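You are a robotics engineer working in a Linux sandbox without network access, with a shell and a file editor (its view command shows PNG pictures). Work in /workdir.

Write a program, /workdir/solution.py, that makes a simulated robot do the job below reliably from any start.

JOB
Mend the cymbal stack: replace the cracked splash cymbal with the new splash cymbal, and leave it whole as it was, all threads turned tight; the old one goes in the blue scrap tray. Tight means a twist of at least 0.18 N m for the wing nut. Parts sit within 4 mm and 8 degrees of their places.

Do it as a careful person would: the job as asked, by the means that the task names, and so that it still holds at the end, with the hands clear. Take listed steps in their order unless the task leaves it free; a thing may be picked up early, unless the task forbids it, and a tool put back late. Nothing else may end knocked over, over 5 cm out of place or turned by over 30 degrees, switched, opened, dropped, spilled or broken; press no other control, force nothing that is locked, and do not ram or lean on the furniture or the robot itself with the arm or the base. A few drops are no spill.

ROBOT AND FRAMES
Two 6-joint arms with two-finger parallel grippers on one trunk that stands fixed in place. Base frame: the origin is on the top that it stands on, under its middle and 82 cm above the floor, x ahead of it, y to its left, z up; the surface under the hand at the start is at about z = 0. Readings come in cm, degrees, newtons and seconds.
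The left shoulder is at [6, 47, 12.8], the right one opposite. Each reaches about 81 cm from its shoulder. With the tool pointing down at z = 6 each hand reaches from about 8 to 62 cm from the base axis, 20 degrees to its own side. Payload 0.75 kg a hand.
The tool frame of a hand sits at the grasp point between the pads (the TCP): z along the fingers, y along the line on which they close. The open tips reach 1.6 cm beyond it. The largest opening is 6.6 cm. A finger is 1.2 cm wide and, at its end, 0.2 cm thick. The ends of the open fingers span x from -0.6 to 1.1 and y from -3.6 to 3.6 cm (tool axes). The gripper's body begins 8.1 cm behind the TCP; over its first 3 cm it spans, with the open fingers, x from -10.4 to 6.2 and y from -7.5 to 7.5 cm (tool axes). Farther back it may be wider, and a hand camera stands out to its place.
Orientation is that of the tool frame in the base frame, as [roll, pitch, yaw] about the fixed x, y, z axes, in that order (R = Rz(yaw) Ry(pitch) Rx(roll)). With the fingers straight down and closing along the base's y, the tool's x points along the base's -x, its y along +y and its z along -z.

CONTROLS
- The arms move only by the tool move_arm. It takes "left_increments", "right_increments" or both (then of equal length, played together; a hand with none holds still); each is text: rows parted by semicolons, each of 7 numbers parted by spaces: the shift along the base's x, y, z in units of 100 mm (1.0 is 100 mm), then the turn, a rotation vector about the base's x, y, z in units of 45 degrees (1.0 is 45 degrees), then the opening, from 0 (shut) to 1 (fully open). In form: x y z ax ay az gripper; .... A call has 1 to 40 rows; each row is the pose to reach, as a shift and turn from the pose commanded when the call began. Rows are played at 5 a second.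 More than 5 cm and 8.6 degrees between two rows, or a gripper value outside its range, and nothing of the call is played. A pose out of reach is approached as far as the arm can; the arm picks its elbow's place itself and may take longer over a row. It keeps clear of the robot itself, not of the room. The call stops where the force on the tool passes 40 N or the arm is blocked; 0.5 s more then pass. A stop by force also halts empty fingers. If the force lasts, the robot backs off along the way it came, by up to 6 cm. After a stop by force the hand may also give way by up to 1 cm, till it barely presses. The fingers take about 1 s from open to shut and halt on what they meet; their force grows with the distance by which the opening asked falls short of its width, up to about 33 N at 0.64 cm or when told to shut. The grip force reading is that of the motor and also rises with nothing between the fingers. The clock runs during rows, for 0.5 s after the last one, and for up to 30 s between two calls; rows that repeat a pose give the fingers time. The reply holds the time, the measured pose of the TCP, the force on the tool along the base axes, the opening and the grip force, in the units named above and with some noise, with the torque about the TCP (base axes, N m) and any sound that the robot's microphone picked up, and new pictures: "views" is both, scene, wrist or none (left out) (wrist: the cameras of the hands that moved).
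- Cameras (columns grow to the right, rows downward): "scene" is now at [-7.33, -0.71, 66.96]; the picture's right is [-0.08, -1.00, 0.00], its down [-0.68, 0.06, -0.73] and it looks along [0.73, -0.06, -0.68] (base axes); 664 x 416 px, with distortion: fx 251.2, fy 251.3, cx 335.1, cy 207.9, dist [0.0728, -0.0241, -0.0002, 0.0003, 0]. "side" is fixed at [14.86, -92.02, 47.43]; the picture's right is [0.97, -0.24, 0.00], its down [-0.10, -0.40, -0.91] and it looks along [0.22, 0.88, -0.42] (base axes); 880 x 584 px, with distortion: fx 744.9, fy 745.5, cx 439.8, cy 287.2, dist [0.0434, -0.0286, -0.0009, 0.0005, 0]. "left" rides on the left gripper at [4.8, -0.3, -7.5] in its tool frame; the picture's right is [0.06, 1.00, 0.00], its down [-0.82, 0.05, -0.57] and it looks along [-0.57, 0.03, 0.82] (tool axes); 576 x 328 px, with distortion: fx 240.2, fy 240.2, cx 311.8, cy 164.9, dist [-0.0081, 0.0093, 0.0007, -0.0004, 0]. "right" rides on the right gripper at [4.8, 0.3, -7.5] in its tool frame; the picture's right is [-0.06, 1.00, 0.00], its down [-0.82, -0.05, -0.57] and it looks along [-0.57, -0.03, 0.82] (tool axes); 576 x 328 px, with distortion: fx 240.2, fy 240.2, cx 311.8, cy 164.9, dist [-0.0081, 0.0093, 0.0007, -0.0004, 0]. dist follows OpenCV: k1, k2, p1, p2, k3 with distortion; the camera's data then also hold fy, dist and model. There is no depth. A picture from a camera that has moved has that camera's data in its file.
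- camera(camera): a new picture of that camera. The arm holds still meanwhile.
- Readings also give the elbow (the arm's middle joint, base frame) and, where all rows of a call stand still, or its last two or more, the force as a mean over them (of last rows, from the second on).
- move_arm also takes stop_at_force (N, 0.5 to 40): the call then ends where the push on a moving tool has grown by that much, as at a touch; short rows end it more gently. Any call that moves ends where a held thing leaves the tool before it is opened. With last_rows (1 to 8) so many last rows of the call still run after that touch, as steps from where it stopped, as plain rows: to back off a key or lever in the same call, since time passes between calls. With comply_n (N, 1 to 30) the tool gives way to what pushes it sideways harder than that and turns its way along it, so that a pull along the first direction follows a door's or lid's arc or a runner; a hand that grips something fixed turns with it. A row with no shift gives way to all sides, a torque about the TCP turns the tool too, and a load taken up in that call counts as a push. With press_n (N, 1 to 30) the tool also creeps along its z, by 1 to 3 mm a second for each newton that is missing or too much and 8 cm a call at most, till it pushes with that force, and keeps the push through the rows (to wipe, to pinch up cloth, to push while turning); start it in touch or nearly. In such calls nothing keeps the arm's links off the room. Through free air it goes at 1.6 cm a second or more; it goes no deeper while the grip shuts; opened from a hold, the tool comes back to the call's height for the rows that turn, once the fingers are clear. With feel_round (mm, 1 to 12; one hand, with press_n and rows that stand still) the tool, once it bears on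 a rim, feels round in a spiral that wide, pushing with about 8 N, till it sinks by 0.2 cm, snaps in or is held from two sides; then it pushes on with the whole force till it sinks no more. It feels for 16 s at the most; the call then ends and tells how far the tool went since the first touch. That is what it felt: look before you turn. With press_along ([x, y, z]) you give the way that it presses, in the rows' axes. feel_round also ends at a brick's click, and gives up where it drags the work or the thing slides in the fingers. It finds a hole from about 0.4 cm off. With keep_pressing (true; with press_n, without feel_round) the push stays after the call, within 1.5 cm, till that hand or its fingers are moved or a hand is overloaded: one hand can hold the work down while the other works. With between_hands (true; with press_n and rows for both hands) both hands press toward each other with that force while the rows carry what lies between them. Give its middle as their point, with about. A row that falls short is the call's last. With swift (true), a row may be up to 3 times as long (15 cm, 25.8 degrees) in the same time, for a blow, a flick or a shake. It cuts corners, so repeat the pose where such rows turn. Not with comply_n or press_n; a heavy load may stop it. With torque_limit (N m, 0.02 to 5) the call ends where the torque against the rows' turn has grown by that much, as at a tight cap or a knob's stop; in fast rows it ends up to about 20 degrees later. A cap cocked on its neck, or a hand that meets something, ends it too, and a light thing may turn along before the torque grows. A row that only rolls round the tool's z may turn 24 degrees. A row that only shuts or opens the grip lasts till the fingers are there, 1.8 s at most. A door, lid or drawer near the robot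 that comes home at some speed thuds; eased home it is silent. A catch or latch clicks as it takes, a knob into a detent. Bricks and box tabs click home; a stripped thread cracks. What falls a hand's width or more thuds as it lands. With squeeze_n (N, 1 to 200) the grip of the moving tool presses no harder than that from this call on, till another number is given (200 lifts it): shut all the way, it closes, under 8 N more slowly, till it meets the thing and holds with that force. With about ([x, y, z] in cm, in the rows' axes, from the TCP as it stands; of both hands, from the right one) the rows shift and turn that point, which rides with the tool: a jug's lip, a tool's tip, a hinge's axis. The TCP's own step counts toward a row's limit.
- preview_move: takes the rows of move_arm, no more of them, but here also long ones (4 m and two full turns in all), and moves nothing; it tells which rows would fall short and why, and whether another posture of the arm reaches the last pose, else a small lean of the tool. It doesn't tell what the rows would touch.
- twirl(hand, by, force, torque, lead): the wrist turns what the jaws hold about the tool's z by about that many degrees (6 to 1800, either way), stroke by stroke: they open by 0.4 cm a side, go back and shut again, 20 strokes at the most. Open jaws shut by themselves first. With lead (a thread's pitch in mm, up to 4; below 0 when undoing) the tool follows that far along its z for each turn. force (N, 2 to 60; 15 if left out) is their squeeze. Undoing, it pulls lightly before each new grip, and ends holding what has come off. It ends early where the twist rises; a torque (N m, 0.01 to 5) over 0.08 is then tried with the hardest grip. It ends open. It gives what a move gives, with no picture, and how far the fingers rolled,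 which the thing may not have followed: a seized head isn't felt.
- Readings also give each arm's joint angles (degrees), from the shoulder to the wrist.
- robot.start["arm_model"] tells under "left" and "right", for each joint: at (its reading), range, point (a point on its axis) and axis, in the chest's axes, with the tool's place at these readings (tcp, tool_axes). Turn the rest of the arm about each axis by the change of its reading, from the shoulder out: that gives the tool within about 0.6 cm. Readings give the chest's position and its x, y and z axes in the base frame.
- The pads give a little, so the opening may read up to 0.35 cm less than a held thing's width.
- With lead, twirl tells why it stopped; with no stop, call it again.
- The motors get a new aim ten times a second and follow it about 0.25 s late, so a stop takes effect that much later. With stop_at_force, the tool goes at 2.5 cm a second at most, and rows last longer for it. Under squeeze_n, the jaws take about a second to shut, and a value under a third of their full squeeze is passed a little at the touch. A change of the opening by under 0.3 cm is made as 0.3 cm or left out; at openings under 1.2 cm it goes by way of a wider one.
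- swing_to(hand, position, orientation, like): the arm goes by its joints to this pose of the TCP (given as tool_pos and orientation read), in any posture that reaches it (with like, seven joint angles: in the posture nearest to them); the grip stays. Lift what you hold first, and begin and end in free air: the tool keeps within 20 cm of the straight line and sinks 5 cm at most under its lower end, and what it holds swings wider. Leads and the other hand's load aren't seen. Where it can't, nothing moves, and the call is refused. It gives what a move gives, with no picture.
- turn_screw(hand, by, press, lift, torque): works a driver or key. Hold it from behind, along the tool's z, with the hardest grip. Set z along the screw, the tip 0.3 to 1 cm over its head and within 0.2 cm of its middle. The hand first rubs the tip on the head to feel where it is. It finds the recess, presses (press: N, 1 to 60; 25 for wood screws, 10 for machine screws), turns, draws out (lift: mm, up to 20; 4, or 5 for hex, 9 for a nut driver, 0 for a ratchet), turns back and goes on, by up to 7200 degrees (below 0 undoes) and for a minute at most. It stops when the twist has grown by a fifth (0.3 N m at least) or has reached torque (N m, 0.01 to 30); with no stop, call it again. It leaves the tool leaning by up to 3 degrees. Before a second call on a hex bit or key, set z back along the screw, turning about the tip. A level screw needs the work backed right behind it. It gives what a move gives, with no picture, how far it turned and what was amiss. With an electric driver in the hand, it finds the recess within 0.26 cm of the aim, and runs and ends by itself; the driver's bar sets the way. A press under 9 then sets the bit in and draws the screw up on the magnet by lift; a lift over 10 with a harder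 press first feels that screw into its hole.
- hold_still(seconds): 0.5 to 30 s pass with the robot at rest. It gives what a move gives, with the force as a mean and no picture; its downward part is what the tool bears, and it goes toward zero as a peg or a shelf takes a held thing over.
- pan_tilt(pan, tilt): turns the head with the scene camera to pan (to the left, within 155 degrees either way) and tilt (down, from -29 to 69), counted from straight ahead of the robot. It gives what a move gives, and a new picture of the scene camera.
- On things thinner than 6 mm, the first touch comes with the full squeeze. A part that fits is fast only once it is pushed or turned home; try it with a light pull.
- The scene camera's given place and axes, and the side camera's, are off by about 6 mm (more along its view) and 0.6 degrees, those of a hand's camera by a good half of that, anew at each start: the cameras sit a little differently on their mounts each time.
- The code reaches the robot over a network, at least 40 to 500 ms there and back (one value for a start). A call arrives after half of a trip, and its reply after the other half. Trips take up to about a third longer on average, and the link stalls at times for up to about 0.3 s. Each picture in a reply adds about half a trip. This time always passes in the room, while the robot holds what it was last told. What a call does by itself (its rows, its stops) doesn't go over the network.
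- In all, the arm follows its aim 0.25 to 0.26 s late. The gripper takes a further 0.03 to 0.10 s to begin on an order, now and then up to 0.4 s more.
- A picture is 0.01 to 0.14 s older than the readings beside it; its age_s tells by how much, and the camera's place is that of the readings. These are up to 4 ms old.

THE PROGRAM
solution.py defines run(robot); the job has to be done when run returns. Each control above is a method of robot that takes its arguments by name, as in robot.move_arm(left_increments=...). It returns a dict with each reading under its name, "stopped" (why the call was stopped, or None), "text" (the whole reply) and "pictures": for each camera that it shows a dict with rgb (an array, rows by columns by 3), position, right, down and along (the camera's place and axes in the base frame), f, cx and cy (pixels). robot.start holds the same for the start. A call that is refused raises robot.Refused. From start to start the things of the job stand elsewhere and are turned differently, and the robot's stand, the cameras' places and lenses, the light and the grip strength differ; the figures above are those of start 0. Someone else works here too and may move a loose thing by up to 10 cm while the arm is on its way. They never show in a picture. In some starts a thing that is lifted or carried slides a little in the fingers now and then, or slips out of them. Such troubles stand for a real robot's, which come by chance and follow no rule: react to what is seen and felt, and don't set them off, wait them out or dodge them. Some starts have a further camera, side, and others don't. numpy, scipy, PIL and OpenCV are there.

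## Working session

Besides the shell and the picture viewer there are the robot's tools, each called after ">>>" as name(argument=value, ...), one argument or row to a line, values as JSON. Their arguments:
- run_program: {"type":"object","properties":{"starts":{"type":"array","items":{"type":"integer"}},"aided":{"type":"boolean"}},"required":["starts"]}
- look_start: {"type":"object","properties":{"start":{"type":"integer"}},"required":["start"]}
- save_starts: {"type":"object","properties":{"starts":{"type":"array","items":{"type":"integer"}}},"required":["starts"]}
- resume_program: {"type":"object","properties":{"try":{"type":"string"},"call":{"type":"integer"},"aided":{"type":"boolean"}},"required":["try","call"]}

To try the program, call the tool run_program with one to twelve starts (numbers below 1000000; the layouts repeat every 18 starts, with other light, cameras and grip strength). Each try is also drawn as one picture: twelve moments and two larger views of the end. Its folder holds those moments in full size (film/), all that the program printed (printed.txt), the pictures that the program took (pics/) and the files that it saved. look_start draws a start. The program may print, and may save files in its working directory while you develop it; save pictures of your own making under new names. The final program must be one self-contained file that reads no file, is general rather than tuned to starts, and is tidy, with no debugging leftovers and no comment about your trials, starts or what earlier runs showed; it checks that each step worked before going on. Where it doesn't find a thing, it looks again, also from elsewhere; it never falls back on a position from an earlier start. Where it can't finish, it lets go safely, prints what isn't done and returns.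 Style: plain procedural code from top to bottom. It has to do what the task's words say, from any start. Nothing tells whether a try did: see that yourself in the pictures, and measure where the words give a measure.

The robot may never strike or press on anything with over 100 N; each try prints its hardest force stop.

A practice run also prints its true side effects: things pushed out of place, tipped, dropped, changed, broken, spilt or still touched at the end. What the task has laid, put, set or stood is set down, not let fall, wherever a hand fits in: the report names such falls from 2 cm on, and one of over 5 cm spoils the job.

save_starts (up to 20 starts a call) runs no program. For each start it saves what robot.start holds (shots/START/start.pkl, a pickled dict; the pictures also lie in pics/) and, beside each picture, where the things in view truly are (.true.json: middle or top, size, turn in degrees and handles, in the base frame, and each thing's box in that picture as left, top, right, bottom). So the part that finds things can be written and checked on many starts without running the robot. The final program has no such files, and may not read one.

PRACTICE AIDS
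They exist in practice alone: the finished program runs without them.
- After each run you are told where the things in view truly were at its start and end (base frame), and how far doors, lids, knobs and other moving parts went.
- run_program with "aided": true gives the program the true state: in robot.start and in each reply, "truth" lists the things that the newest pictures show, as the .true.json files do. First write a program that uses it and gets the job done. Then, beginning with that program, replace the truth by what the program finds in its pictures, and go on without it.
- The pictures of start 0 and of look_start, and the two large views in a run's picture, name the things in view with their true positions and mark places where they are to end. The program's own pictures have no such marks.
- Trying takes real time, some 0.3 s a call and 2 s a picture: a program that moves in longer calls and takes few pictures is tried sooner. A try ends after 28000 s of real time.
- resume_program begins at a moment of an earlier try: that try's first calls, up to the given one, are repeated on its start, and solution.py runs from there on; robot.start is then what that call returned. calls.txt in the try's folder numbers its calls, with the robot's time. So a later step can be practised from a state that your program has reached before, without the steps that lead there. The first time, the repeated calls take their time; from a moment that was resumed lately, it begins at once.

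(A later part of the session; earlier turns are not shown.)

```bash
cd /workdir && cat src/a_head.py src/b_arm.py src/c_room.py
```

```text
"""Mend the cymbal stack.

The stack is taken apart from the top (wing nut, bell cymbal, red felt, cracked splash), the
cracked splash is laid in the scrap tray, and the stack is built up again with the new splash.

Lengths are in cm and angles in degrees. A pose is a 4 x 4 matrix in the base frame. The joints
read a few degrees wrong, so each arm first learns its errors by looking at the cymbals.
"""
from itertools import product
from types import SimpleNamespace

import cv2
import numpy as np
from scipy.spatial import ConvexHull
from scipy.spatial.transform import Rotation

UP = np.array([0.0, 0.0, 1.0])
HANDS = ("left", "right")

# The parts. Places on the board are counted from the foot of the stand's rod, with x away from
# the robot; heights of a part are counted from its lowest point.
MAT_MIDDLE, MAT_SIZE, MAT_TOP = (-2.5, -0.5), (27.6, 73.7), 0.8
TRAY_MIDDLE, TRAY_WIDTH, TRAY_FLOOR, TRAY_TOP = (-2.5, -25.0), 23.4, 1.2, 3.5
NEW_PEG, SPARE_PEG = (1.0, 26.0), (-12.5, 13.0)
ROD_TOP = 13.0
NEW_RIM, SPLASH_RIM, FELT_SEAT, BELL_RIM, NUT_SEAT = 4.24, 6.15, 8.4, 9.13, 11.0
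SPLASH = SimpleNamespace(radius=10.0, height=2.2, slope=10.0)
BELL = SimpleNamespace(radius=7.0, height=1.85, slope=12.0)
THREAD_PITCH, THREAD_LENGTH = 0.125, 0.8


class Unfinished(Exception):
    """The job cannot go on."""


class Missed(Exception):
    """A step did not work and can be tried again."""


# ---------------------------------------------------------------------------------- geometry

def unit(v):
    return np.asarray(v, float) / (np.linalg.norm(v) + 1e-12)


def cross(a, b):
    return np.array([a[1] * b[2] - a[2] * b[1], a[2] * b[0] - a[0] * b[2], a[0] * b[1] - a[1] * b[0]])


def rotation(vector):
    return cv2.Rodrigues(np.radians(np.asarray(vector, float)))[0]


def rotation_vector(matrix):
    return Rotation.from_matrix(matrix[:3, :3]).as_rotvec(degrees=True)


def pose_of(place=(0, 0, 0), axes=np.eye(3)):
    pose = np.eye(4)
    pose[:3, :3], pose[:3, 3] = axes, place
    return pose


def inverse(pose):
    return pose_of(-pose[:3, 3] @ pose[:3, :3], pose[:3, :3].T)


def carry(pose, points):
    return np.asarray(points, float) @ pose[:3, :3].T + pose[:3, 3]


def shifted(pose, shift):
    return pose_of(pose[:3, 3] + shift, pose[:3, :3])


def turning(vector, pivot=(0, 0, 0)):
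    axes = rotation(vector)
    return pose_of(pivot - axes @ np.asarray(pivot, float), axes)


def nudge(change, pivot):
    """The motion that turns by change[3:] about the pivot and shifts by change[:3]."""
    return shifted(turning(change[3:], pivot), change[:3])


def change_of(motion, pivot):
    return np.r_[carry(motion, pivot) - pivot, rotation_vector(motion)]


def difference(goal, pose):
    return np.r_[goal[:3, 3] - pose[:3, 3], rotation_vector(goal[:3, :3] @ pose[:3, :3].T)]


def between(first, last, share):
    return nudge(difference(last, first) * share, first[:3, 3]) @ first


def axes_from(z, x):
    z = unit(z)
    x = unit(x - z * np.dot(x, z))
    return np.column_stack([x, cross(z, x), z])


def heading(azimuth):
    return np.array([np.cos(np.radians(azimuth)), np.sin(np.radians(azimuth)), 0.0])


def azimuth_of(v):
    return np.degrees(np.arctan2(v[1], v[0]))


def angle_between(a, b):
    return np.degrees(np.arctan2(np.linalg.norm(cross(a, b)), np.dot(a, b)))


def angle_about(axis, a, b):
    return np.degrees(np.arctan2(axis @ cross(a, b), a @ b - (a @ axis) * (b @ axis)))


def tool_axes(azimuth, pitch, roll):
    """Fingers toward the azimuth, pitched down; the camera is below at roll 0 and left at 90."""
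    z = heading(azimuth) * np.cos(np.radians(pitch)) - UP * np.sin(np.radians(pitch))
    left = heading(azimuth + 90)
    return axes_from(z, cross(left, z) * np.cos(np.radians(roll)) + left * np.sin(np.radians(roll)))


# -------------------------------------------------------------------------------- the arms

JOINTS = [0, 1, 3, 4, 5, 6]
# Half the band within which friction keeps each joint from following its command.
PLAY = np.array([0.12, 0.58, 0.42, 0.16, 0.16, 0.18])
# How far each joint gives under the weight of a level upper arm, forearm and hand.
GIVE = np.array([[0, 0.9, 0, 0, 0, 0], [0, 0.55, 0.4, 0, 0, 0], [0, 0.15, 0.08, 0.48, 0.25, 0]])
# Likely size of an arm's errors: joint zeros, its foot's shift and lean, the camera's mount.
ERROR_SIZE = np.array([1.2, 1.0, 1.0, 3.0, 2.0, 2.0, 0.7, 0.7, 0.3, 0.4, 0.4, 0.3, 0.3, 0.3, 0.35, 0.35, 0.35])


def chain(arm, angles):
    """The tool's pose at these joint angles, with a point on each joint's axis and the axes."""
    motion, points, axes = np.eye(4), [], []
    for point, axis, angle in zip(arm.points, arm.axes, angles):
        points.append(carry(motion, point))
        axes.append(motion[:3, :3] @ axis)
        motion = motion @ turning(axis * angle, point)
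    return motion @ arm.tool, np.array(points), np.array(axes)


def jacobian(arm, angles):
    tool, points, axes = chain(arm, angles)
    return np.vstack([np.radians(np.cross(axes, tool[:3, 3] - points)).T, axes.T])


def droop(arm, angles):
    tool, points, axes = chain(arm, angles)
    links = np.array([unit(points[2] - points[1]), unit(points[4] - points[2]), tool[:3, 2]])
    return (GIVE * (np.cross(UP, links) @ axes.T)).sum(axis=0)


def footing(arm, errors):
    return nudge(np.r_[errors[6:11], 0], arm.points[0])


def true_tool(arm, angles=None, errors=None):
    angles = arm.angles if angles is None else angles
    errors = arm.errors if errors is None else errors
    return footing(arm, errors) @ chain(arm, angles + errors[:6])[0]


def true_camera(arm, angles, errors):
    return true_tool(arm, angles, errors) @ nudge(errors[11:], arm.mount[:3, 3]) @ arm.mount


def angles_for(arm, pose):
    """The joint readings at which the tool truly has this pose, or None."""
    pose = inverse(footing(arm, arm.errors)) @ pose
    shoulder, elbow, wrist = arm.points[[1, 2, 4]]
    upper, fore, hand = elbow - shoulder, wrist - elbow, arm.tool[:3, 3] - wrist
    reach = pose[:3, 3] - pose[:3, 2] * np.linalg.norm(hand) - shoulder
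    bend = (reach @ reach - upper @ upper - fore @ fore) / (2 * np.linalg.norm(upper) * np.linalg.norm(fore))
    if abs(bend) > 1:
        return None
    axes, q = arm.axes, np.zeros(6)
    q[0] = angle_about(axes[0], cross(axes[1], UP), reach)
    q[2] = np.degrees(np.arccos(bend)) - angle_about(axes[2], upper, fore)
    q[1] = angle_about(axes[1], upper + rotation(axes[2] * q[2]) @ fore, rotation(-axes[0] * q[0]) @ reach)
    rest = chain(arm, q)[0][:3, :3]
    rest = arm.tool[:3, :3] @ rest.T @ pose[:3, :3] @ arm.tool[:3, :3].T
    q[4] = angle_between(hand, rest @ hand)
    q[3] = angle_about(axes[3], rotation(axes[4] * q[4]) @ hand, rest @ hand)
    q[5] = angle_about(axes[5], axes[4], rotation(-axes[4] * q[4]) @ rotation(-axes[3] * q[3]) @ rest @ axes[4])
    for _ in range(2):
        slope = jacobian(arm, q)
        q += np.linalg.solve(slope.T @ slope + 1e-4 * np.eye(6), slope.T @ difference(pose, chain(arm, q)[0]))
    q -= arm.errors[:6]
    return q if (q > arm.limits[:, 0]).all() and (q < arm.limits[:, 1]).all() else None


def set_up_arm(start, name):
    model = start["arm_model"][name]
    chest = pose_of(start["chest position"], axes_from(start["chest axes"][2], np.array(start["chest axes"][0])))
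    arm = SimpleNamespace(name=name, side=1 if name == "left" else -1, limits=np.array(model["range"])[JOINTS])
    arm.points = carry(chest, np.array(model["point"])[JOINTS])
    arm.axes = np.array([chest[:3, :3] @ unit(model["axis"][i]) for i in JOINTS])
    arm.tool = chest @ pose_of(model["tcp"], axes_from(model["tool_axes"][2], np.array(model["tool_axes"][0])))
    at = np.array(model["at"])[JOINTS]
    arm.tool, arm.points, arm.axes = chain(arm, -at)
    arm.mount = inverse(chain(arm, at)[0]) @ given_pose(start["pictures"][name])
    arm.errors, arm.spread, arm.sightings = np.zeros(len(ERROR_SIZE)), np.diag(ERROR_SIZE ** 2), []
    arm.command, arm.in_step = at, False
    arm.opening, arm.held = 1.0, None
    return arm


def take_readings(cell, reply):
    """Keeps a reply's readings; the tool's place refines the coarsely rounded joint angles."""
    cell.reply = reply
    for arm in cell.arms.values():
        angles = np.array(reply[arm.name + "_joint angles"])[JOINTS]
        slope = jacobian(arm, angles)[:3]
        miss = reply[arm.name + "_tool_pos"] - chain(arm, angles)[0][:3, 3]
        arm.angles = angles + slope.T @ np.linalg.solve(slope @ slope.T + 0.1 * np.eye(3), miss)
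        arm.width = reply[arm.name + "_gripper_width"]
        arm.force = np.array(reply[arm.name + "_ft_force"])  #dev
        if arm.held and arm.width < arm.held.gripped_width / 2:
            trace("LOST", arm.held.name, arm.width, carry(true_tool(arm), arm.held.in_hand[:3, 3]))  #dev
            let_go(arm, None)
    return reply


def let_go(arm, pose):
    """Notes that the hand's part now rests at this pose, or somewhere unknown."""
    arm.held.pose, arm.held.last_place = pose, carry(true_tool(arm), arm.held.in_hand[:3, 3])
    arm.held = None


def send_rows(cell, arm, commands, openings, **options):
    """Plays commanded joint angles as rows. Returns why the call was stopped, or None."""
    first, openings = chain(arm, arm.command)[0], np.broadcast_to(openings, len(commands))
    rows, turn = [], np.zeros(3)
    for angles, opening in zip(commands, openings):
        change = difference(chain(arm, angles)[0], first)
        turn = min(change[3:], change[3:] - 360 * unit(change[3:]), key=lambda v: np.linalg.norm(v - turn))
        rows.append(np.r_[change[:3] / 10, turn / 45, opening])
    text = "; ".join(" ".join(f"{value:.5f}" for value in row) for row in rows)
    part = arm.held
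    reply = take_readings(cell, cell.robot.move_arm(views="none", **{arm.name + "_increments": text}, **options))
    arm.command, arm.opening = commands[-1], openings[-1]
    if reply["stopped"] or "press_n" in options or np.abs(arm.command - arm.angles).max() > 6:
        arm.command, arm.in_step = arm.angles - droop(arm, arm.angles), False
    if part and not arm.held:
        raise Missed(f"the {part.name} slipped out of the fingers")
    return reply["stopped"]


def get_in_step(cell, arm):
    """Rows count from the commanded pose, which is unknown after a stop: this sets it anew."""
    position, orientation, angles = (cell.reply[f"{arm.name}_{key}"] for key in ("tool_pos", "orientation", "joint angles"))
    arm.command, arm.in_step = arm.angles, True
    take_readings(cell, cell.robot.swing_to(hand=arm.name, position=position, orientation=orientation, like=angles))


def play(cell, arm, path, opening=None, **options):
    """Leads the joints through a list of angles, each command ahead by the joint's friction band."""
    lead = np.clip(arm.command + droop(arm, arm.angles) - arm.angles, -PLAY, PLAY)
    commands = [arm.command]
    for before, angles in zip([arm.angles] + list(path), path):
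        lead = np.clip(lead + 4 * (angles - before), -PLAY, PLAY)
        commands += in_rows(arm, commands[-1], angles - droop(arm, angles) + lead, 4.5, 7.0)
    commands = commands[1:] + commands[-1:]
    while commands:
        count = 1
        while count < min(40, len(commands)) and angle_turned(arm, arm.command, commands[count]) < 110:
            count += 1
        stopped = send_rows(cell, arm, commands[:count], arm.opening if opening is None else opening, **options)
        if stopped:
            return stopped
        commands = commands[count:]
    return None


def angle_turned(arm, first, last):
    return np.linalg.norm(difference(chain(arm, last)[0], chain(arm, first)[0])[3:])


def in_rows(arm, first, last, step=3.0, turn=6.0):
    """A straight line in joint space, cut into rows."""
    parts = 1 + int(np.abs(last - first).max() / 15)
    poses = [chain(arm, angles)[0] for angles in np.linspace(first, last, parts + 1)]
    steps = np.linalg.norm([difference(b, a).reshape(2, 3) for a, b in zip(poses, poses[1:])], axis=2)
    return list(np.linspace(first, last, 2 + int(parts * (steps / [step, turn]).max()))[1:])


def line_of(arm, poses, step):
    """Joint angles along straight lines from the present pose through these poses."""
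    path, before = [], true_tool(arm)
    for pose in poses:
        change = difference(pose, before)
        count = int(np.ceil(max(np.linalg.norm(change[:3]) / step, np.linalg.norm(change[3:]) / min(5, 4 * step), 1)))
        path += [angles_for(arm, between(before, pose, (k + 1) / count)) for k in range(count)]
        before = pose
    if any(angles is None for angles in path) or np.abs(np.diff([arm.angles] + path, axis=0)).max() > 40:
        raise Missed(f"the {arm.name} arm cannot follow a line that the step needs")
    return path


def glide(cell, arm, *poses, step=1.0, opening=None, **options):
    return play(cell, arm, line_of(arm, poses, step), opening, **options)


def settle(cell, arm, pose, within=(0.08, 0.08, 0.25), point=(0, 0, 0)):
    """Trims the joints until this point of the tool is within these distances of its place.

    The shoulder and the elbow move in jerks, so they are left alone where the others can do it.
    """
    point, allowed = np.asarray(point, float), np.r_[within, 1.2, 1.2, 1.2]
    for attempt in range(12):
        tool = true_tool(arm)
        miss = change_of(pose @ inverse(tool), carry(tool, point)) / allowed
        if np.abs(miss).max() < 1:
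            return True
        slope = jacobian(arm, arm.angles)
        slope[:3] += np.cross(np.radians(slope[3:]).T, tool[:3, :3] @ point).T
        for used in ([1, 0, 0, 1, 1, 1], [1, 0, 1, 1, 1, 1], [1, 1, 0, 1, 1, 1], [1, 1, 1, 1, 1, 1]):
            effect = slope * used / allowed[:, None]
            trim = np.linalg.solve(effect.T @ effect + 0.2 * np.eye(6), effect.T @ miss)
            if np.abs(miss - effect @ trim).max() < 0.65:
                break
        ahead = arm.command + droop(arm, arm.angles) - arm.angles
        slack = np.sign(trim) * np.maximum(0, 0.9 * PLAY - np.sign(trim) * ahead)
        change = np.where(np.abs(trim) > 0.04, slack + 0.75 * trim, 0)
        shares = np.linspace(0, 1, 4 + int(np.abs(change).max()))[1:]
        if send_rows(cell, arm, [arm.command + change * share for share in [*shares, 1]], arm.opening):
            break
    trace("settle failed", miss)  #dev
    return False


def roll(cell, arm, angle, step=15.0, **options):
    """Turns the last joint alone, clockwise as seen from behind the hand."""
    count = int(np.ceil(abs(angle) / (step if arm.in_step else min(step, 8))))
    turns = [[0, 0, 0, 0, 0, angle * min(k + 1, count) / count] for k in range(count + 1)]
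    return send_rows(cell, arm, arm.command + np.array(turns), arm.opening, **options)


def set_fingers(cell, arm, opening, rows=2, **options):
    return send_rows(cell, arm, [arm.command] * rows, opening, **options)


# ---------------------------------------------------------------------- keeping clear of things

# Points on the hand's surface in the tool frame: rail, cameras and wrist.
HAND_POINTS = np.array(
    [(x, y, z) for x in (-2.4, 2.4) for y in (-7.5, -3.7, 0, 3.7, 7.5) for z in (-7.9, -10.9)]
    + [(x, y, z) for x in (-10.4, -7) for y in (-2.5, 2.5) for z in (-9, -14.5)]
    + [(6.2, y, z) for y in (-1.3, 1.3) for z in (-7, -10)]
    + [(x, y, z) for x in (-3.2, 3.2) for y in (-3, 3) for z in (-14, -18, -22)], float)
# Sections through a finger: z, the span along x, and the thickness outward from the pad.
FINGER_SECTIONS = np.array([(-6.2, -2.4, 2.6, 2.5), (-4.2, -2.0, 3.0, 2.5), (-1.5, -1.4, 1.8, 1.3), (1.7, -0.45, 0.95, 0.25)])
FINGER = np.array([(np.interp(z, *FINGER_SECTIONS.T[[0, x]]), out * np.interp(z, *FINGER_SECTIONS.T[[0, 3]]), z)
                   for z in (1.7, 0.7, -0.4, -1.5, -2.8, -4.2, -6.2) for x in (1, 2) for out in (0, 1)])


def finger_points(width, side):
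    return (FINGER + [0, width / 2, 0]) * [1, side, 1]


def cylinder_gap(points, middle, radius, low, high):
    across = np.hypot(points[:, 0] - middle[0], points[:, 1] - middle[1]) - radius
    along = np.maximum(low - points[:, 2], points[:, 2] - high)
    return np.where((across > 0) & (along > 0), np.hypot(across, along), np.maximum(across, along))


def rod_gap(points, first, last, radius):
    share = np.clip((points - first) @ (last - first) / np.sum((last - first) ** 2), 0, 1)
    return np.linalg.norm(points - first - share[:, None] * (last - first), axis=1) - radius


def part_gap(part, points):
    local = carry(inverse(part.pose), points)
    out = np.hypot(local[:, 0], local[:, 1])
    top = np.interp(out, [3.0, 4.5, part.radius], [part.height, 0.6 * part.height, 0.2]) if part.is_cymbal else part.height
    return cylinder_gap(local, (0, 0), part.radius, 0, top)


def hand_points(arm, tool, fingers=True):
    points = [HAND_POINTS]
    if fingers:
        points += [finger_points(max(arm.width, 6.6 * arm.opening), side) for side in (1, -1)]
        if arm.held:
            points.append(carry(arm.held.in_hand, arm.held.hull))
    return carry(tool, np.vstack(points))


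def things_gap(cell, points, but=None):
    """How far these points stay from the stand, the pegs, the tray's walls and the parts."""
    local = carry(inverse(cell.board), points)
    gaps = [cylinder_gap(local, (0, 0), 6.6, 0, 3.5), cylinder_gap(local, (0, 0), 0.6, 0, ROD_TOP),
            cylinder_gap(local, NEW_PEG, 1.6, 0, 7.5), cylinder_gap(local, SPARE_PEG, 1.6, 0, 6.5)]
    x, y, z = carry(inverse(cell.tray), points).T
    gaps.append(np.maximum(np.abs(np.maximum(np.abs(x), np.abs(y)) - TRAY_WIDTH / 2 + 0.1) - 0.2, z - TRAY_TOP))
    gaps += [part_gap(part, points) for part in cell.parts if part.pose is not None and part is not but]
    return min(gap.min() for gap in gaps)


def floor_under(cell, points):
    in_tray = np.abs(carry(inverse(cell.tray), points)[..., :2]).max(axis=-1) < TRAY_WIDTH / 2
    on_mat = (np.abs(carry(inverse(cell.board), points)[..., :2] - MAT_MIDDLE) < np.array(MAT_SIZE) / 2).all(axis=-1)
    return np.where(in_tray, TRAY_FLOOR, np.where(on_mat, MAT_TOP, 0.0))


def room_gap(cell, points):
    """How far these points stay from the table, the things on it, the leaflet, the wall and the mast."""
    x, y, z = carry(inverse(cell.board), points).T
    gaps = [z - MAT_TOP, rod_gap(points, np.zeros(3), cell.mast_top, 3.0), cylinder_gap(points, (0, 0), 5.5, 0, 9),
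            np.maximum.reduce([0.83 * (13 - x) + 0.55 * z, z - 27, np.abs(y) - 34]), 33 - x]
    gaps += [cylinder_gap(points, arm.points[0], 11, 0, 9) for arm in cell.arms.values()]
    return min(things_gap(cell, points), *(gap.min() for gap in gaps))


def clearance(cell, arm, angles, fingers=True):
    """The least room that the arm has at these angles; joints near a limit count as little room."""
    tool = true_tool(arm, angles)
    points = hand_points(arm, tool, fingers)
    joints = chain(arm, angles)[1]
    gaps = [room_gap(cell, points), room_gap(cell, joints[2:5]) - 3.5,
            rod_gap(points, joints[0], joints[1], 5.0).min(), rod_gap(points, joints[1], joints[2], 3.5).min(),
            (angles[4] - 12) / 2, (117 - angles[4]) / 2, (angles[2] - 20) / 2, (158 - angles[2]) / 2,
            (angles - arm.limits[:, 0]).min() / 2, (arm.limits[:, 1] - angles).min() / 2]
    other = other_arm(cell, arm)
    joints = chain(other, other.angles)[1]
    gaps += [rod_gap(points, joints[i], joints[j], 4.5).min() for i, j in ((1, 2), (2, 4))]
    others = hand_points(other, true_tool(other), fingers)
    gaps.append(np.sqrt(((points[:, None] - others) ** 2).sum(axis=2).min()) - 2)
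    return min(gaps)


def other_arm(cell, arm):
    return cell.arms["left" if arm.name == "right" else "right"]


def line_is_clear(cell, arm, first, last, least):
    """The line keeps 2.5 cm of room; near an end, no less than that end has."""
    count = int(np.abs((last - first) * [1, 1, 1, 0.5, 0.5, 0.3]).max() / 2.5) + 2
    for k in sorted(range(1, count), key=lambda k: k % 4):
        wanted = min(2.5, least[0] - 0.2 + 0.3 * k, least[1] - 0.2 + 0.3 * (count - k))
        if clearance(cell, arm, first + (last - first) * k / count) < wanted:
            return False
    return True


def route(cell, arm, goal):
    """Corners in joint space of a clear way to the goal, or None."""
    first = arm.angles
    room = clearance(cell, arm, first), clearance(cell, arm, goal)
    if line_is_clear(cell, arm, first, goal, room):
        return [goal]
    chance = np.random.default_rng(0)
    ends = [[], []]
    for attempt in range(400):
        via = between(true_tool(arm, first), true_tool(arm, goal), chance.uniform(-0.1, 1.1))
        via = nudge(np.r_[chance.normal([0, 0, 8], 5), chance.normal(0, 12, 3)], via[:3, 3]) @ via
        via = angles_for(arm, via) if attempt % 2 else first + (goal - first) * chance.uniform() + chance.normal(
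            [0, -8, -8, 0, 0, 0], 15)
        if via is None or clearance(cell, arm, via) < 3:
            continue
        reached = line_is_clear(cell, arm, first, via, (room[0], 3)), line_is_clear(cell, arm, via, goal, (3, room[1]))
        if all(reached):
            return [via, goal]
        for end in (0, 1):
            if reached[end]:
                ends[end].append(via)
                for partner in ends[1 - end][:3]:
                    if line_is_clear(cell, arm, via, partner, (3, 3)):
                        return [via, partner, goal] if end == 0 else [partner, via, goal]
    return None


def travel(cell, arm, pose, opening=None):
    """Takes the tool to the pose by a clear way."""
    for attempt in range(3):
        if not arm.in_step:
            get_in_step(cell, arm)
        goal = angles_for(arm, pose)
        corners = None if goal is None else route(cell, arm, goal)
        if corners is None:
            trace("no route", arm.angles, goal, clearance(cell, arm, arm.angles), goal is not None and clearance(cell, arm, goal))  #dev
            break
        step = 2.0 if arm.held else 3.0
        path = sum((in_rows(arm, a, b, step) for a, b in zip([arm.angles] + corners, corners)), [])
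        stopped = play(cell, arm, path, opening)
        if not stopped and np.linalg.norm(true_tool(arm)[:3, 3] - pose[:3, 3]) < 1.5:
            return
    raise Unfinished(f"the {arm.name} arm finds no clear way")
```

```bash
cd /workdir && cat src/d_see.py src/d_see_parts.py src/e_learn.py
```

```text
# ------------------------------------------------------------------------------------ seeing

def given_pose(picture):
    return pose_of(picture["position"], axes_from(picture["along"], np.asarray(picture["right"], float)))


def view_of(picture, pose):
    shade = picture["rgb"].astype(np.float32) / 255
    return SimpleNamespace(
        pose=pose, focal=np.array([picture["f"], picture.get("fy", picture["f"])]),
        middle=np.array([picture["cx"], picture["cy"]]), lens=np.asarray(picture.get("dist", np.zeros(5)), float),
        shade=cv2.GaussianBlur(shade, (0, 0), 0.7), light=cv2.GaussianBlur(shade ** 2.2, (0, 0), 0.7),
        covered=np.zeros(shade.shape[:2], np.uint8))


def project(view, points):
    x, y, z = np.moveaxis(carry(inverse(view.pose), points), -1, 0)
    x, y = x / np.maximum(z, 0.01), y / np.maximum(z, 0.01)
    k1, k2, p1, p2, k3 = view.lens
    r2 = np.minimum(x * x + y * y, 3.0)
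    scale = 1 + r2 * (k1 + r2 * (k2 + r2 * k3))
    bent = [x * scale + 2 * p1 * x * y + p2 * (r2 + 2 * x * x), y * scale + p1 * (r2 + 2 * y * y) + 2 * p2 * x * y]
    return np.stack(bent, axis=-1) * view.focal + view.middle


def ray_through(view, pixel):
    flat = cv2.undistortPoints(((np.asarray(pixel, float) - view.middle) / view.focal).reshape(1, 1, 2),
                               np.eye(3), view.lens)
    return view.pose[:3, :3] @ unit(np.r_[flat.ravel(), 1])


def point_at_height(view, pixel, height):
    ray = ray_through(view, pixel)
    return view.pose[:3, 3] + ray * (height - view.pose[2, 3]) / ray[2]


def cover(view, points, margin):
    """Marks the part of the picture that these points span as not to be used."""
    points = points[carry(inverse(view.pose), points)[:, 2] > 0.8]
    if len(points) > 2:
        hull = cv2.convexHull(np.clip(project(view, points), -3000, 3000).round().astype(np.int32))
        cv2.fillConvexPoly(view.covered, hull, 1)
        cv2.polylines(view.covered, [hull], True, 1, 2 * margin)


def cover_robot(cell, view, own=None):
    for arm in cell.arms.values():
        tool = true_tool(arm)
        for side in (1, -1):
            cover(view, carry(tool, finger_points(arm.width, side)), 4 if arm is own else 2)
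        if arm is not own:
            cover(view, carry(tool, HAND_POINTS[:20]), 2)
            cover(view, carry(tool, HAND_POINTS[20:]), 2)
            joints = chain(arm, arm.angles)[1]
            box = 3.0 * np.array(list(product((-1, 1), repeat=3)))
            for first, last in ((1, 2), (2, 4)):
                cover(view, np.vstack([joints[first] + box, joints[last] + box]), 2)


def look(cell, name):
    """A new picture, with the camera's true pose as well as it is known."""
    picture = cell.robot.camera(camera=name)["pictures"][name]
    arm = cell.arms.get(name)
    if arm:
        read = given_pose(picture) @ inverse(arm.mount)
        miss = difference(read, chain(arm, arm.angles)[0])
        slope = jacobian(arm, arm.angles)
        arm.angles = arm.angles + np.linalg.solve(slope.T @ slope + 0.01 * np.eye(6), slope.T @ miss)
        view = view_of(picture, true_camera(arm, arm.angles, arm.errors))
        view.angles = arm.angles
    else:
        view = view_of(picture, cell.head_error @ given_pose(picture))
    cover_robot(cell, view, arm)
    return view


def sample(image, pixels):
    flat = pixels.reshape(-1, 2).astype(np.float32)
    padded = np.vstack([flat, np.zeros((-len(flat) % 1000, 2), np.float32)]).reshape(-1, 1000, 2)
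    values = cv2.remap(image, padded, None, cv2.INTER_LINEAR, borderMode=cv2.BORDER_CONSTANT)
    return values.reshape(len(padded) * 1000, -1)[:len(flat)].reshape(*pixels.shape[:-1], -1)


def in_sight(view, points):
    pixels = project(view, points)
    size = np.array(view.covered.shape[::-1])
    seen = ((pixels > 3) & (pixels < size - 4)).all(axis=-1) & (carry(inverse(view.pose), points)[..., 2] > 1)
    columns, rows = np.moveaxis(np.clip(pixels, 0, size - 1).round().astype(int), -1, 0)
    return seen & (view.covered[rows, columns] == 0)


# An outline is an array of points on edges, each paired with a point a little farther along.

def ring(pose, radius, height=0.0, count=90):
    angles = np.linspace(0, 2 * np.pi, count, endpoint=False)[:, None] + [0, 0.01 / radius]
    return carry(pose, np.stack([radius * np.cos(angles), radius * np.sin(angles), height + 0 * angles], axis=-1))


def segment(first, last, count):
    first, last = np.asarray(first, float), np.asarray(last, float)
    shares = (np.arange(count)[:, None] + 0.5) / count + [0, 0.01 / np.linalg.norm(last - first)]
    return first + shares[..., None] * (last - first)


def rectangle(pose, size, height, count, corner=0.0):
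    x, y = size[0] / 2, size[1] / 2
    sides = [segment((x * s, (corner - y) * s, height), (x * s, (y - corner) * s, height), count) for s in (1, -1)]
    sides += [segment(((x - corner) * s, y * s, height), ((corner - x) * s, y * s, height), count) for s in (1, -1)]
    return carry(pose, np.vstack(sides))


def behind_disc(eye, points, pose, radius):
    eye, points = carry(inverse(pose), eye), carry(inverse(pose), points)
    share = -eye[2] / (points[:, 2] - eye[2] + 1e-9)
    hits = eye + share[:, None] * (points - eye)
    return (share > 0) & (share < 0.99) & (np.hypot(hits[:, 0], hits[:, 1]) < radius)


def behind_solid(eye, points, solid):
    rate = (points - eye) @ solid.planes[:, :3].T
    share = -(solid.planes[:, :3] @ eye + solid.planes[:, 3] + 0.04) / (rate + 1e-12)
    return np.where(rate < 0, share, 0).max(axis=1) < np.minimum(np.where(rate < 0, 1, share).min(axis=1), 1)


def behind_part(eye, points, part, pose):
    if part.is_cymbal:
        return behind_disc(eye, points, pose, part.radius) | behind_disc(
            eye, points, pose @ pose_of(UP * 0.7 * part.height), 3.2)
    eye, points = carry(inverse(pose), eye), carry(inverse(pose), points)
    return np.any([behind_solid(eye, points, solid) for solid in part.solids], axis=0)


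def unhidden(cell, view, outline, but=None):
    """Drops the points that lie behind a part."""
    for part in cell.parts:
        pose = pose_now(cell, part)
        if pose is not None and part is not but:
            outline = outline[~behind_part(view.pose[:3, 3], outline[:, 0], part, pose)]
    return outline


def silhouette(eye, solid):
    rays = solid.corners - eye
    flat = rays @ axes_from(rays.mean(axis=0), np.array([0.31, 0.57, 0.76]))
    loop = solid.corners[ConvexHull(flat[:, :2] / flat[:, 2:]).vertices]
    return np.vstack([segment(a, b, 1 + int(np.linalg.norm(b - a) / 0.25)) for a, b in zip(loop, np.roll(loop, 1, axis=0))])


def outline_of(view, part, pose):
    """The edges that the part would show at this pose."""
    if part.is_cymbal:
        return ring(pose, part.radius, count=150)
    eye = carry(inverse(pose), view.pose[:3, 3])
    edges = np.vstack([silhouette(eye, solid) for solid in part.solids] + [part.creases])
    edges = edges[np.sort(np.unique((edges[:, 0] / 0.08).round(), axis=0, return_index=True)[1])]
    return carry(pose, edges[~behind_part(eye, edges[:, 0], part, np.eye(4))])


def pose_now(cell, part):
    holder = next((arm for arm in cell.arms.values() if arm.held is part), None)
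    return true_tool(holder) @ part.in_hand if holder else part.pose


def pixels_and_normals(view, outline):
    pixels = project(view, outline)
    along = pixels[..., 1, :] - pixels[..., 0, :]
    along /= np.linalg.norm(along, axis=-1, keepdims=True) + 1e-12
    return pixels[..., 0, :], along[..., ::-1] * [1, -1]


def edge_directions(view, blur):
    """Per pixel, the doubled direction of the edge there, as a vector of length up to 1."""
    tone = cv2.GaussianBlur(np.log(view.shade + 0.08), (0, 0), blur)
    gx, gy = cv2.Sobel(tone, -1, 1, 0) / 8, cv2.Sobel(tone, -1, 0, 1) / 8
    energy = (gx * gx + gy * gy).sum(axis=2)
    gain = np.minimum(np.sqrt(energy) * blur / 0.12, 1) / (energy + 1e-9) * (view.covered == 0)
    return np.dstack([(gx * gx - gy * gy).sum(axis=2) * gain, 2 * (gx * gy).sum(axis=2) * gain]).astype(np.float32)


def agreement(field, pixels, normals):
    """How well outlines (along the last axis) lie on edges of their own direction."""
    found = sample(field, pixels)
    x, y = normals[..., 0], normals[..., 1]
    along = found[..., 0] * (x * x - y * y) + found[..., 1] * 2 * x * y
    return (along + along * along / (np.linalg.norm(found, axis=-1) + 1e-6) - 0.5 * np.linalg.norm(found, axis=-1)).sum(-1)


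def moved_points(points, changes, pivot):
    """The points after each of many small motions."""
    turns = np.radians(changes[:, 3:]).reshape(-1, *[1] * (points.ndim - 1), 3)
    once = np.cross(turns, points - pivot)
    return points + changes[:, :3].reshape(turns.shape) + once + np.cross(turns, once) / 2


def search_outline(view, outline, spread, pivot):
    """The motion, among many likely ones, that lays the outline best on the picture's edges."""
    chance = np.random.default_rng(0)
    outline = outline[::max(1, len(outline) // 160)]
    root = np.linalg.cholesky(spread + 1e-8 * np.eye(6))
    draws = chance.normal(size=(2500, 6)) * 1.2
    for blur, width in ((3.5, 0.35), (2.5, 0.18), (2.0, 0.08), (1.5, 0)):
        scores = agreement(edge_directions(view, blur),
                           *pixels_and_normals(view, moved_points(outline, draws @ root.T, pivot)))
        best = draws[np.argsort(0.1 * (draws ** 2).sum(axis=1) - scores)[:25]]
        draws = np.vstack([best, np.repeat(best, 24, axis=0) + chance.normal(size=(600, 6)) * width])
    return root @ best[0]


def nearest_edges(view, pixels, normals, reach):
    """The offset along each normal to the best edge within reach, and that edge's contrast."""
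    offsets = np.arange(-reach - 1, reach + 1.01, 0.5)
    line = pixels[:, None] + offsets[:, None] * normals[:, None]
    beside = normals[:, None, ::-1] * [1, -1]
    light = sum(sample(view.light, line + k * beside) for k in (-1.2, 0, 1.2)) / 3
    steps = np.linalg.norm(light[:, 2:] - light[:, :-2], axis=2)
    contrast = steps / (np.linalg.norm(light[:, 1:-1], axis=2) + 0.02)
    peak = (steps[:, 1:-1] >= steps[:, :-2]) & (steps[:, 1:-1] >= steps[:, 2:])
    merit = peak * (np.minimum(contrast, 0.2) + 0.1 * contrast)[:, 1:-1] * np.exp(-0.5 * (offsets[2:-2] / reach) ** 2)
    best, rows = merit.argmax(axis=1) + 1, np.arange(len(pixels))
    a, b, c = steps[rows, best - 1], steps[rows, best], steps[rows, best + 1]
    fine = np.clip(0.25 * (a - c) / np.minimum(a - 2 * b + c, -1e-9), -0.5, 0.5)
    return offsets[best + 1] + fine, contrast[rows, best] * (merit.max(axis=1) > 0)


def fit_outline(view, outline, spread, pivot, search=True):
    """Moves the outline onto the picture's edges; spread is the covariance of likely motions.

    Returns the motion, the information that the picture gives on it, and the share and the
    number of the visible points that then lie on an edge.
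    """
    change = search_outline(view, outline, spread, pivot) if search and len(outline) else np.zeros(6)
    prior = np.linalg.inv(spread + 1e-8 * np.eye(6))
    for reach, tolerance in ((5, 2.0), (4, 1.5), (3, 1.0), (2, 0.6), (2, 0.4), (2, 0.4), (2, 0.4)):
        moved = carry(nudge(change, pivot), outline)
        moved = moved[in_sight(view, moved[:, 0])]
        if len(moved) < 12:
            return SimpleNamespace(motion=np.eye(4), information=np.zeros((6, 6)), share=0.0, count=0, miss=1.0)
        pixels, normals = pixels_and_normals(view, moved)
        offsets, contrast = nearest_edges(view, pixels, normals, reach)
        nudged = project(view, moved_points(moved[:, 0], 1e-3 * np.eye(6), pivot + change[:3]))
        slope = ((nudged - pixels) * normals).sum(axis=2).T / 1e-3
        step = np.zeros(6)
        for _ in range(4):
            weights = np.minimum(contrast / 0.1, 1) ** 2 / (1 + ((offsets - slope @ step) / tolerance) ** 2) / tolerance
            information = slope.T @ (weights[:, None] * slope)
            step = np.linalg.solve(information + prior, slope.T @ (weights * offsets) - prior @ change)
        change = change + step
    on_edge = (np.abs(offsets) < 0.9) & (contrast > 0.05)
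    return SimpleNamespace(motion=nudge(change, pivot), information=information, share=on_edge.mean(),
                           count=on_edge.sum(), miss=np.minimum(np.abs(offsets), 1).mean())


def spread_of(*sizes, axes=np.eye(3)):
    turn = np.kron(np.eye(2), axes)
    return turn @ np.diag(np.array(sizes, float) ** 2) @ turn.T


# ------------------------------------------------------------------------------------- the parts

def solid_of(corners):
    return SimpleNamespace(corners=corners, planes=np.unique(ConvexHull(corners).equations.round(4), axis=0))


def drum(radius, low, high):
    count = 12 + 4 * int(radius * 4)
    return solid_of(np.vstack([ring(np.eye(4), radius, height, count)[:, 0] for height in (low, high)]))


def circles(*sizes):
    return np.vstack([ring(np.eye(4), radius, height, 12 + 4 * int(radius * 4)) for radius, height in sizes])


def cymbal(name, shape, seat):
    rings = ((1, 0, 18), (0.65, 0.3, 12), (0.3, 0.6, 6), (0.01, 1, 1))
    hull = np.vstack([ring(np.eye(4), out * shape.radius, up * shape.height, count)[:, 0] for out, up, count in rings])
    return SimpleNamespace(name=name, seat=seat, hull=hull, is_cymbal=True, entry=shape.height - 0.1, **vars(shape))


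def small_part(name, seat, solids, creases, squeeze):
    corners = np.vstack([solid.corners for solid in solids])
    radius, height = np.hypot(corners[:, 0], corners[:, 1]).max(), corners[:, 2].max()
    hull = np.vstack([ring(np.eye(4), radius, z, 6)[:, 0] for z in (0, height)])
    return SimpleNamespace(name=name, seat=seat, hull=hull, is_cymbal=False, entry=0.0, radius=radius, height=height,
                           solids=solids, creases=creases, squeeze=squeeze)


def squashed(part, share):
    """The soft part as it looks when it is pressed to this share of its width."""
    solids = [solid_of(solid.corners * [1, share, 1]) for solid in part.solids]
    return small_part(part.name, part.seat, solids, part.creases * [1, share, 1], part.squeeze)


def set_up_parts(cell):
    """A part's frame has its origin under its middle and z along its hole; the nut's wings lie along y."""
    wings = [solid_of(np.array(list(product((-0.22, 0.22), (0.85 * side, 2.57 * side), (0.85, 2.7))))) for side in (1, -1)]
    cell.nut = small_part("wing nut", NUT_SEAT, [drum(1.6, 0, 0.35), drum(0.9, 0.35, 2.0)] + wings,
                          circles((0.9, 2.0), (0.42, 2.0), (0.42, 0)), squeeze=20)
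    cell.felt = small_part("red felt", FELT_SEAT, [drum(1.7, 0, 2.4)],
                           circles((1.7, 0), (1.7, 2.4), (0.56, 0), (0.56, 2.4)), squeeze=2.5)
    cell.bell = cymbal("bell cymbal", BELL, BELL_RIM)
    cell.cracked = cymbal("cracked splash", SPLASH, SPLASH_RIM)
    cell.new = cymbal("new splash", SPLASH, SPLASH_RIM)
    cell.parts = [cell.nut, cell.bell, cell.felt, cell.cracked, cell.new]


def on_board(cell, x, y, z):
    return cell.board @ pose_of((x, y, z))


def lay_out(cell, board):
    """Puts all things where they belong on a board with this pose."""
    cell.board = board
    cell.tray = on_board(cell, *TRAY_MIDDLE, 0)
    for part in cell.parts:
        part.pose = on_board(cell, *NEW_PEG, NEW_RIM) if part is cell.new else on_board(cell, 0, 0, part.seat)
        part.last_place = part.pose[:3, 3]


def entry_of(cell, part):
    """Where the rod enters the part, counted from the rod's foot."""
    return carry(inverse(cell.board) @ pose_now(cell, part), UP * part.entry)


def on_rod(cell, part):
    if part.pose is None:
        return False
    x, y, z = entry_of(cell, part)
    return np.hypot(x, y) < 0.7 and 5 < z < ROD_TOP - 0.4


def in_tray(cell, part):
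    if part.pose is None:
        return False
    pose = inverse(cell.tray) @ part.pose
    return np.abs(pose[:2, 3]).max() < 2.2 and pose[2, 3] < TRAY_FLOOR + 0.7 and angle_between(pose[:3, 2], UP) < 5


# ----------------------------------------------------- finding the board, learning the arms' errors

def mat_outline(cell):
    return rectangle(on_board(cell, *MAT_MIDDLE, 0), MAT_SIZE, MAT_TOP - 0.08, 28)


def tray_outline(cell):
    return rectangle(cell.tray, (TRAY_WIDTH, TRAY_WIDTH), TRAY_TOP, 15, 2.0)


def landmarks(cell, view):
    """The edges of the mat and the rims of the cymbals that rest at known places."""
    mat = mat_outline(cell)
    mat = mat[~behind_disc(view.pose[:3, 3], mat[:, 0], cell.tray @ pose_of(UP * TRAY_TOP), 13.5)]
    rims = [ring(part.pose, part.radius) for part in cell.parts if part.is_cymbal and part.pose is not None]
    return unhidden(cell, view, np.vstack([mat] + rims))


def find_board_in(cell, view):
    """Looks for the stack's two rims on a grid of places, then for the board's turn about them."""
    field = edge_directions(view, 2.0)
    rims = np.vstack([ring(np.eye(4), BELL.radius, BELL_RIM, 30), ring(np.eye(4), SPLASH.radius, SPLASH_RIM, 30)])
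    places = np.array(list(product(np.arange(12, 60, 0.7), np.arange(-35, 35, 0.7), [0.0])))
    scores = agreement(field, *pixels_and_normals(view, rims + places[:, None, None]))
    guesses = []
    for _ in range(4):
        place = places[scores.argmax()]
        scores[np.linalg.norm(places - place, axis=1) < 4] = -np.inf
        for yaw in np.arange(-45, 45, 1.0):
            lay_out(cell, pose_of(place, rotation(UP * yaw)))
            guesses.append((agreement(field, *pixels_and_normals(view, landmarks(cell, view))), cell.board))
    lay_out(cell, max(guesses, key=lambda guess: guess[0])[1])
    fit = fit_outline(view, landmarks(cell, view), spread_of(0.6, 0.6, 0.6, 0.6, 0.6, 1.0), cell.board[:3, 3])
    if fit.share < 0.6 or fit.count < 150:
        return False
    seen = fit.motion @ cell.board
    levelling = turning(np.degrees(cross(seen[:3, 2], UP)), view.pose[:3, 3])
    cell.head_error = shifted(levelling, -UP * (levelling @ seen)[2, 3])
    lay_out(cell, cell.head_error @ seen)
    view.pose = cell.head_error @ view.pose
    return True


def find_board(cell):
    for pan, tilt in ((0, 55), (15, 50), (-15, 50), (0, 42), (0, 65)):
        take_readings(cell, cell.robot.pan_tilt(pan=pan, tilt=tilt))
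        cell.head_error = np.eye(4)
        view = look(cell, "scene")
        cell.mast_top = view.pose[:3, 3] - [2, 0, 0]
        if find_board_in(cell, view):
            return view
    raise Unfinished("the cymbal stack was not found")


def camera_slope(arm, angles, pivot):
    """How the camera moves with each of the arm's errors, as a motion about the pivot."""
    back = inverse(true_camera(arm, angles, arm.errors))
    return np.column_stack([change_of(true_camera(arm, angles, arm.errors + 1e-3 * e) @ back, pivot) / 1e-3
                            for e in np.eye(len(ERROR_SIZE))])


# What a single picture's pose may differ by from the arm's model.
JITTER = spread_of(0.04, 0.04, 0.04, 0.08, 0.08, 0.08)


def refit_errors(arm):
    for _ in range(3):
        information, pull = np.diag(ERROR_SIZE ** -2.0), -arm.errors / ERROR_SIZE ** 2
        for angles, camera, pivot, weight in arm.sightings:
            miss = change_of(camera @ inverse(true_camera(arm, angles, arm.errors)), pivot)
            slope = camera_slope(arm, angles, pivot)
            trust = 1 / (1 + miss @ weight @ miss / 40) if len(arm.sightings) > 3 else 1
            information += trust * slope.T @ weight @ slope
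            pull += trust * slope.T @ weight @ miss
        arm.errors, arm.spread = arm.errors + np.linalg.solve(information, pull), np.linalg.inv(information)


def learn_from(cell, arm, view):
    """Fits a hand camera's picture to the landmarks and improves the arm's model with it."""
    pivot = true_tool(arm, view.angles)[:3, 3]
    slope = camera_slope(arm, view.angles, pivot)
    spread = slope @ arm.spread @ slope.T + 16 * JITTER
    for stage in range(2):
        fit = fit_outline(view, landmarks(cell, view), spread * (1, 4)[stage], pivot, search=stage == 0)
        if fit.share < 0.65 or fit.count < 80:
            view.pose = true_camera(arm, view.angles, arm.errors)
            print("rejected", fit.share, fit.count)  #dev
            return False
        view.pose = inverse(fit.motion) @ view.pose
    weight = np.linalg.inv(np.linalg.inv(fit.information + 1e-3 * np.eye(6)) + JITTER)
    trace("learn", arm.name, miss=change_of(view.pose @ inverse(true_camera(arm, view.angles, arm.errors)), pivot), share=fit.share, count=fit.count)  #dev
    arm.sightings.append((view.angles, view.pose, pivot, weight))
    refit_errors(arm)
    return True


def aimed_at(target, axes, distance, aside=20.0):
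    """The tool pose with these axes whose camera sees the target above the fingertips."""
    sight = axes @ [-np.sin(np.radians(aside)), 0, np.cos(np.radians(aside))]
    return pose_of(target - distance * sight - axes @ [4.8, 0, -7.5], axes)


def rest_pose(arm):
    return pose_of((24, 37 * arm.side, 30), tool_axes(0, 90, 0))


def learn_arm(cell, arm):
    """Looks at the cymbals from many postures, like those that the work needs."""
    stack = on_board(cell, 0, 0, 7)[:3, 3]
    outward = azimuth_of(stack - arm.points[0])
    inward = -90 * arm.side
    beside = on_board(cell, *(NEW_PEG if arm.side > 0 else (0, -8)), 5)[:3, 3]
    stations = [(stack, (outward, 75, 0), 30), (stack, (outward, 85, 100), 22), (stack, (outward, 85, -100), 22),
                (stack, (inward, 55, 90), 24), (stack, (inward, 30, 90 * -arm.side), 28),
                (beside, (inward, 40, 90 * -arm.side), 26), (beside, (inward, 45, 90 * arm.side), 24),
                (stack, (inward, 35, 90 * arm.side), 24), (stack, (outward, 60, 160), 24),
                (stack, (outward + 40 * arm.side, 65, 0), 22)]
    for target, (azimuth, pitch, roll), distance in stations:
        for farther, lean in product((0, 4, 8), (0, -12, 12, -25)):
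            pose = aimed_at(target, tool_axes(azimuth, pitch + lean, roll), distance + farther)
            angles = angles_for(arm, pose)
            if angles is not None and clearance(cell, arm, angles) > 3.5:
                travel(cell, arm, pose)
                learn_from(cell, arm, look(cell, arm.name))
                break
    if len(arm.sightings) < 5:
        raise Unfinished(f"the {arm.name} hand's camera does not make out the cymbals")
```

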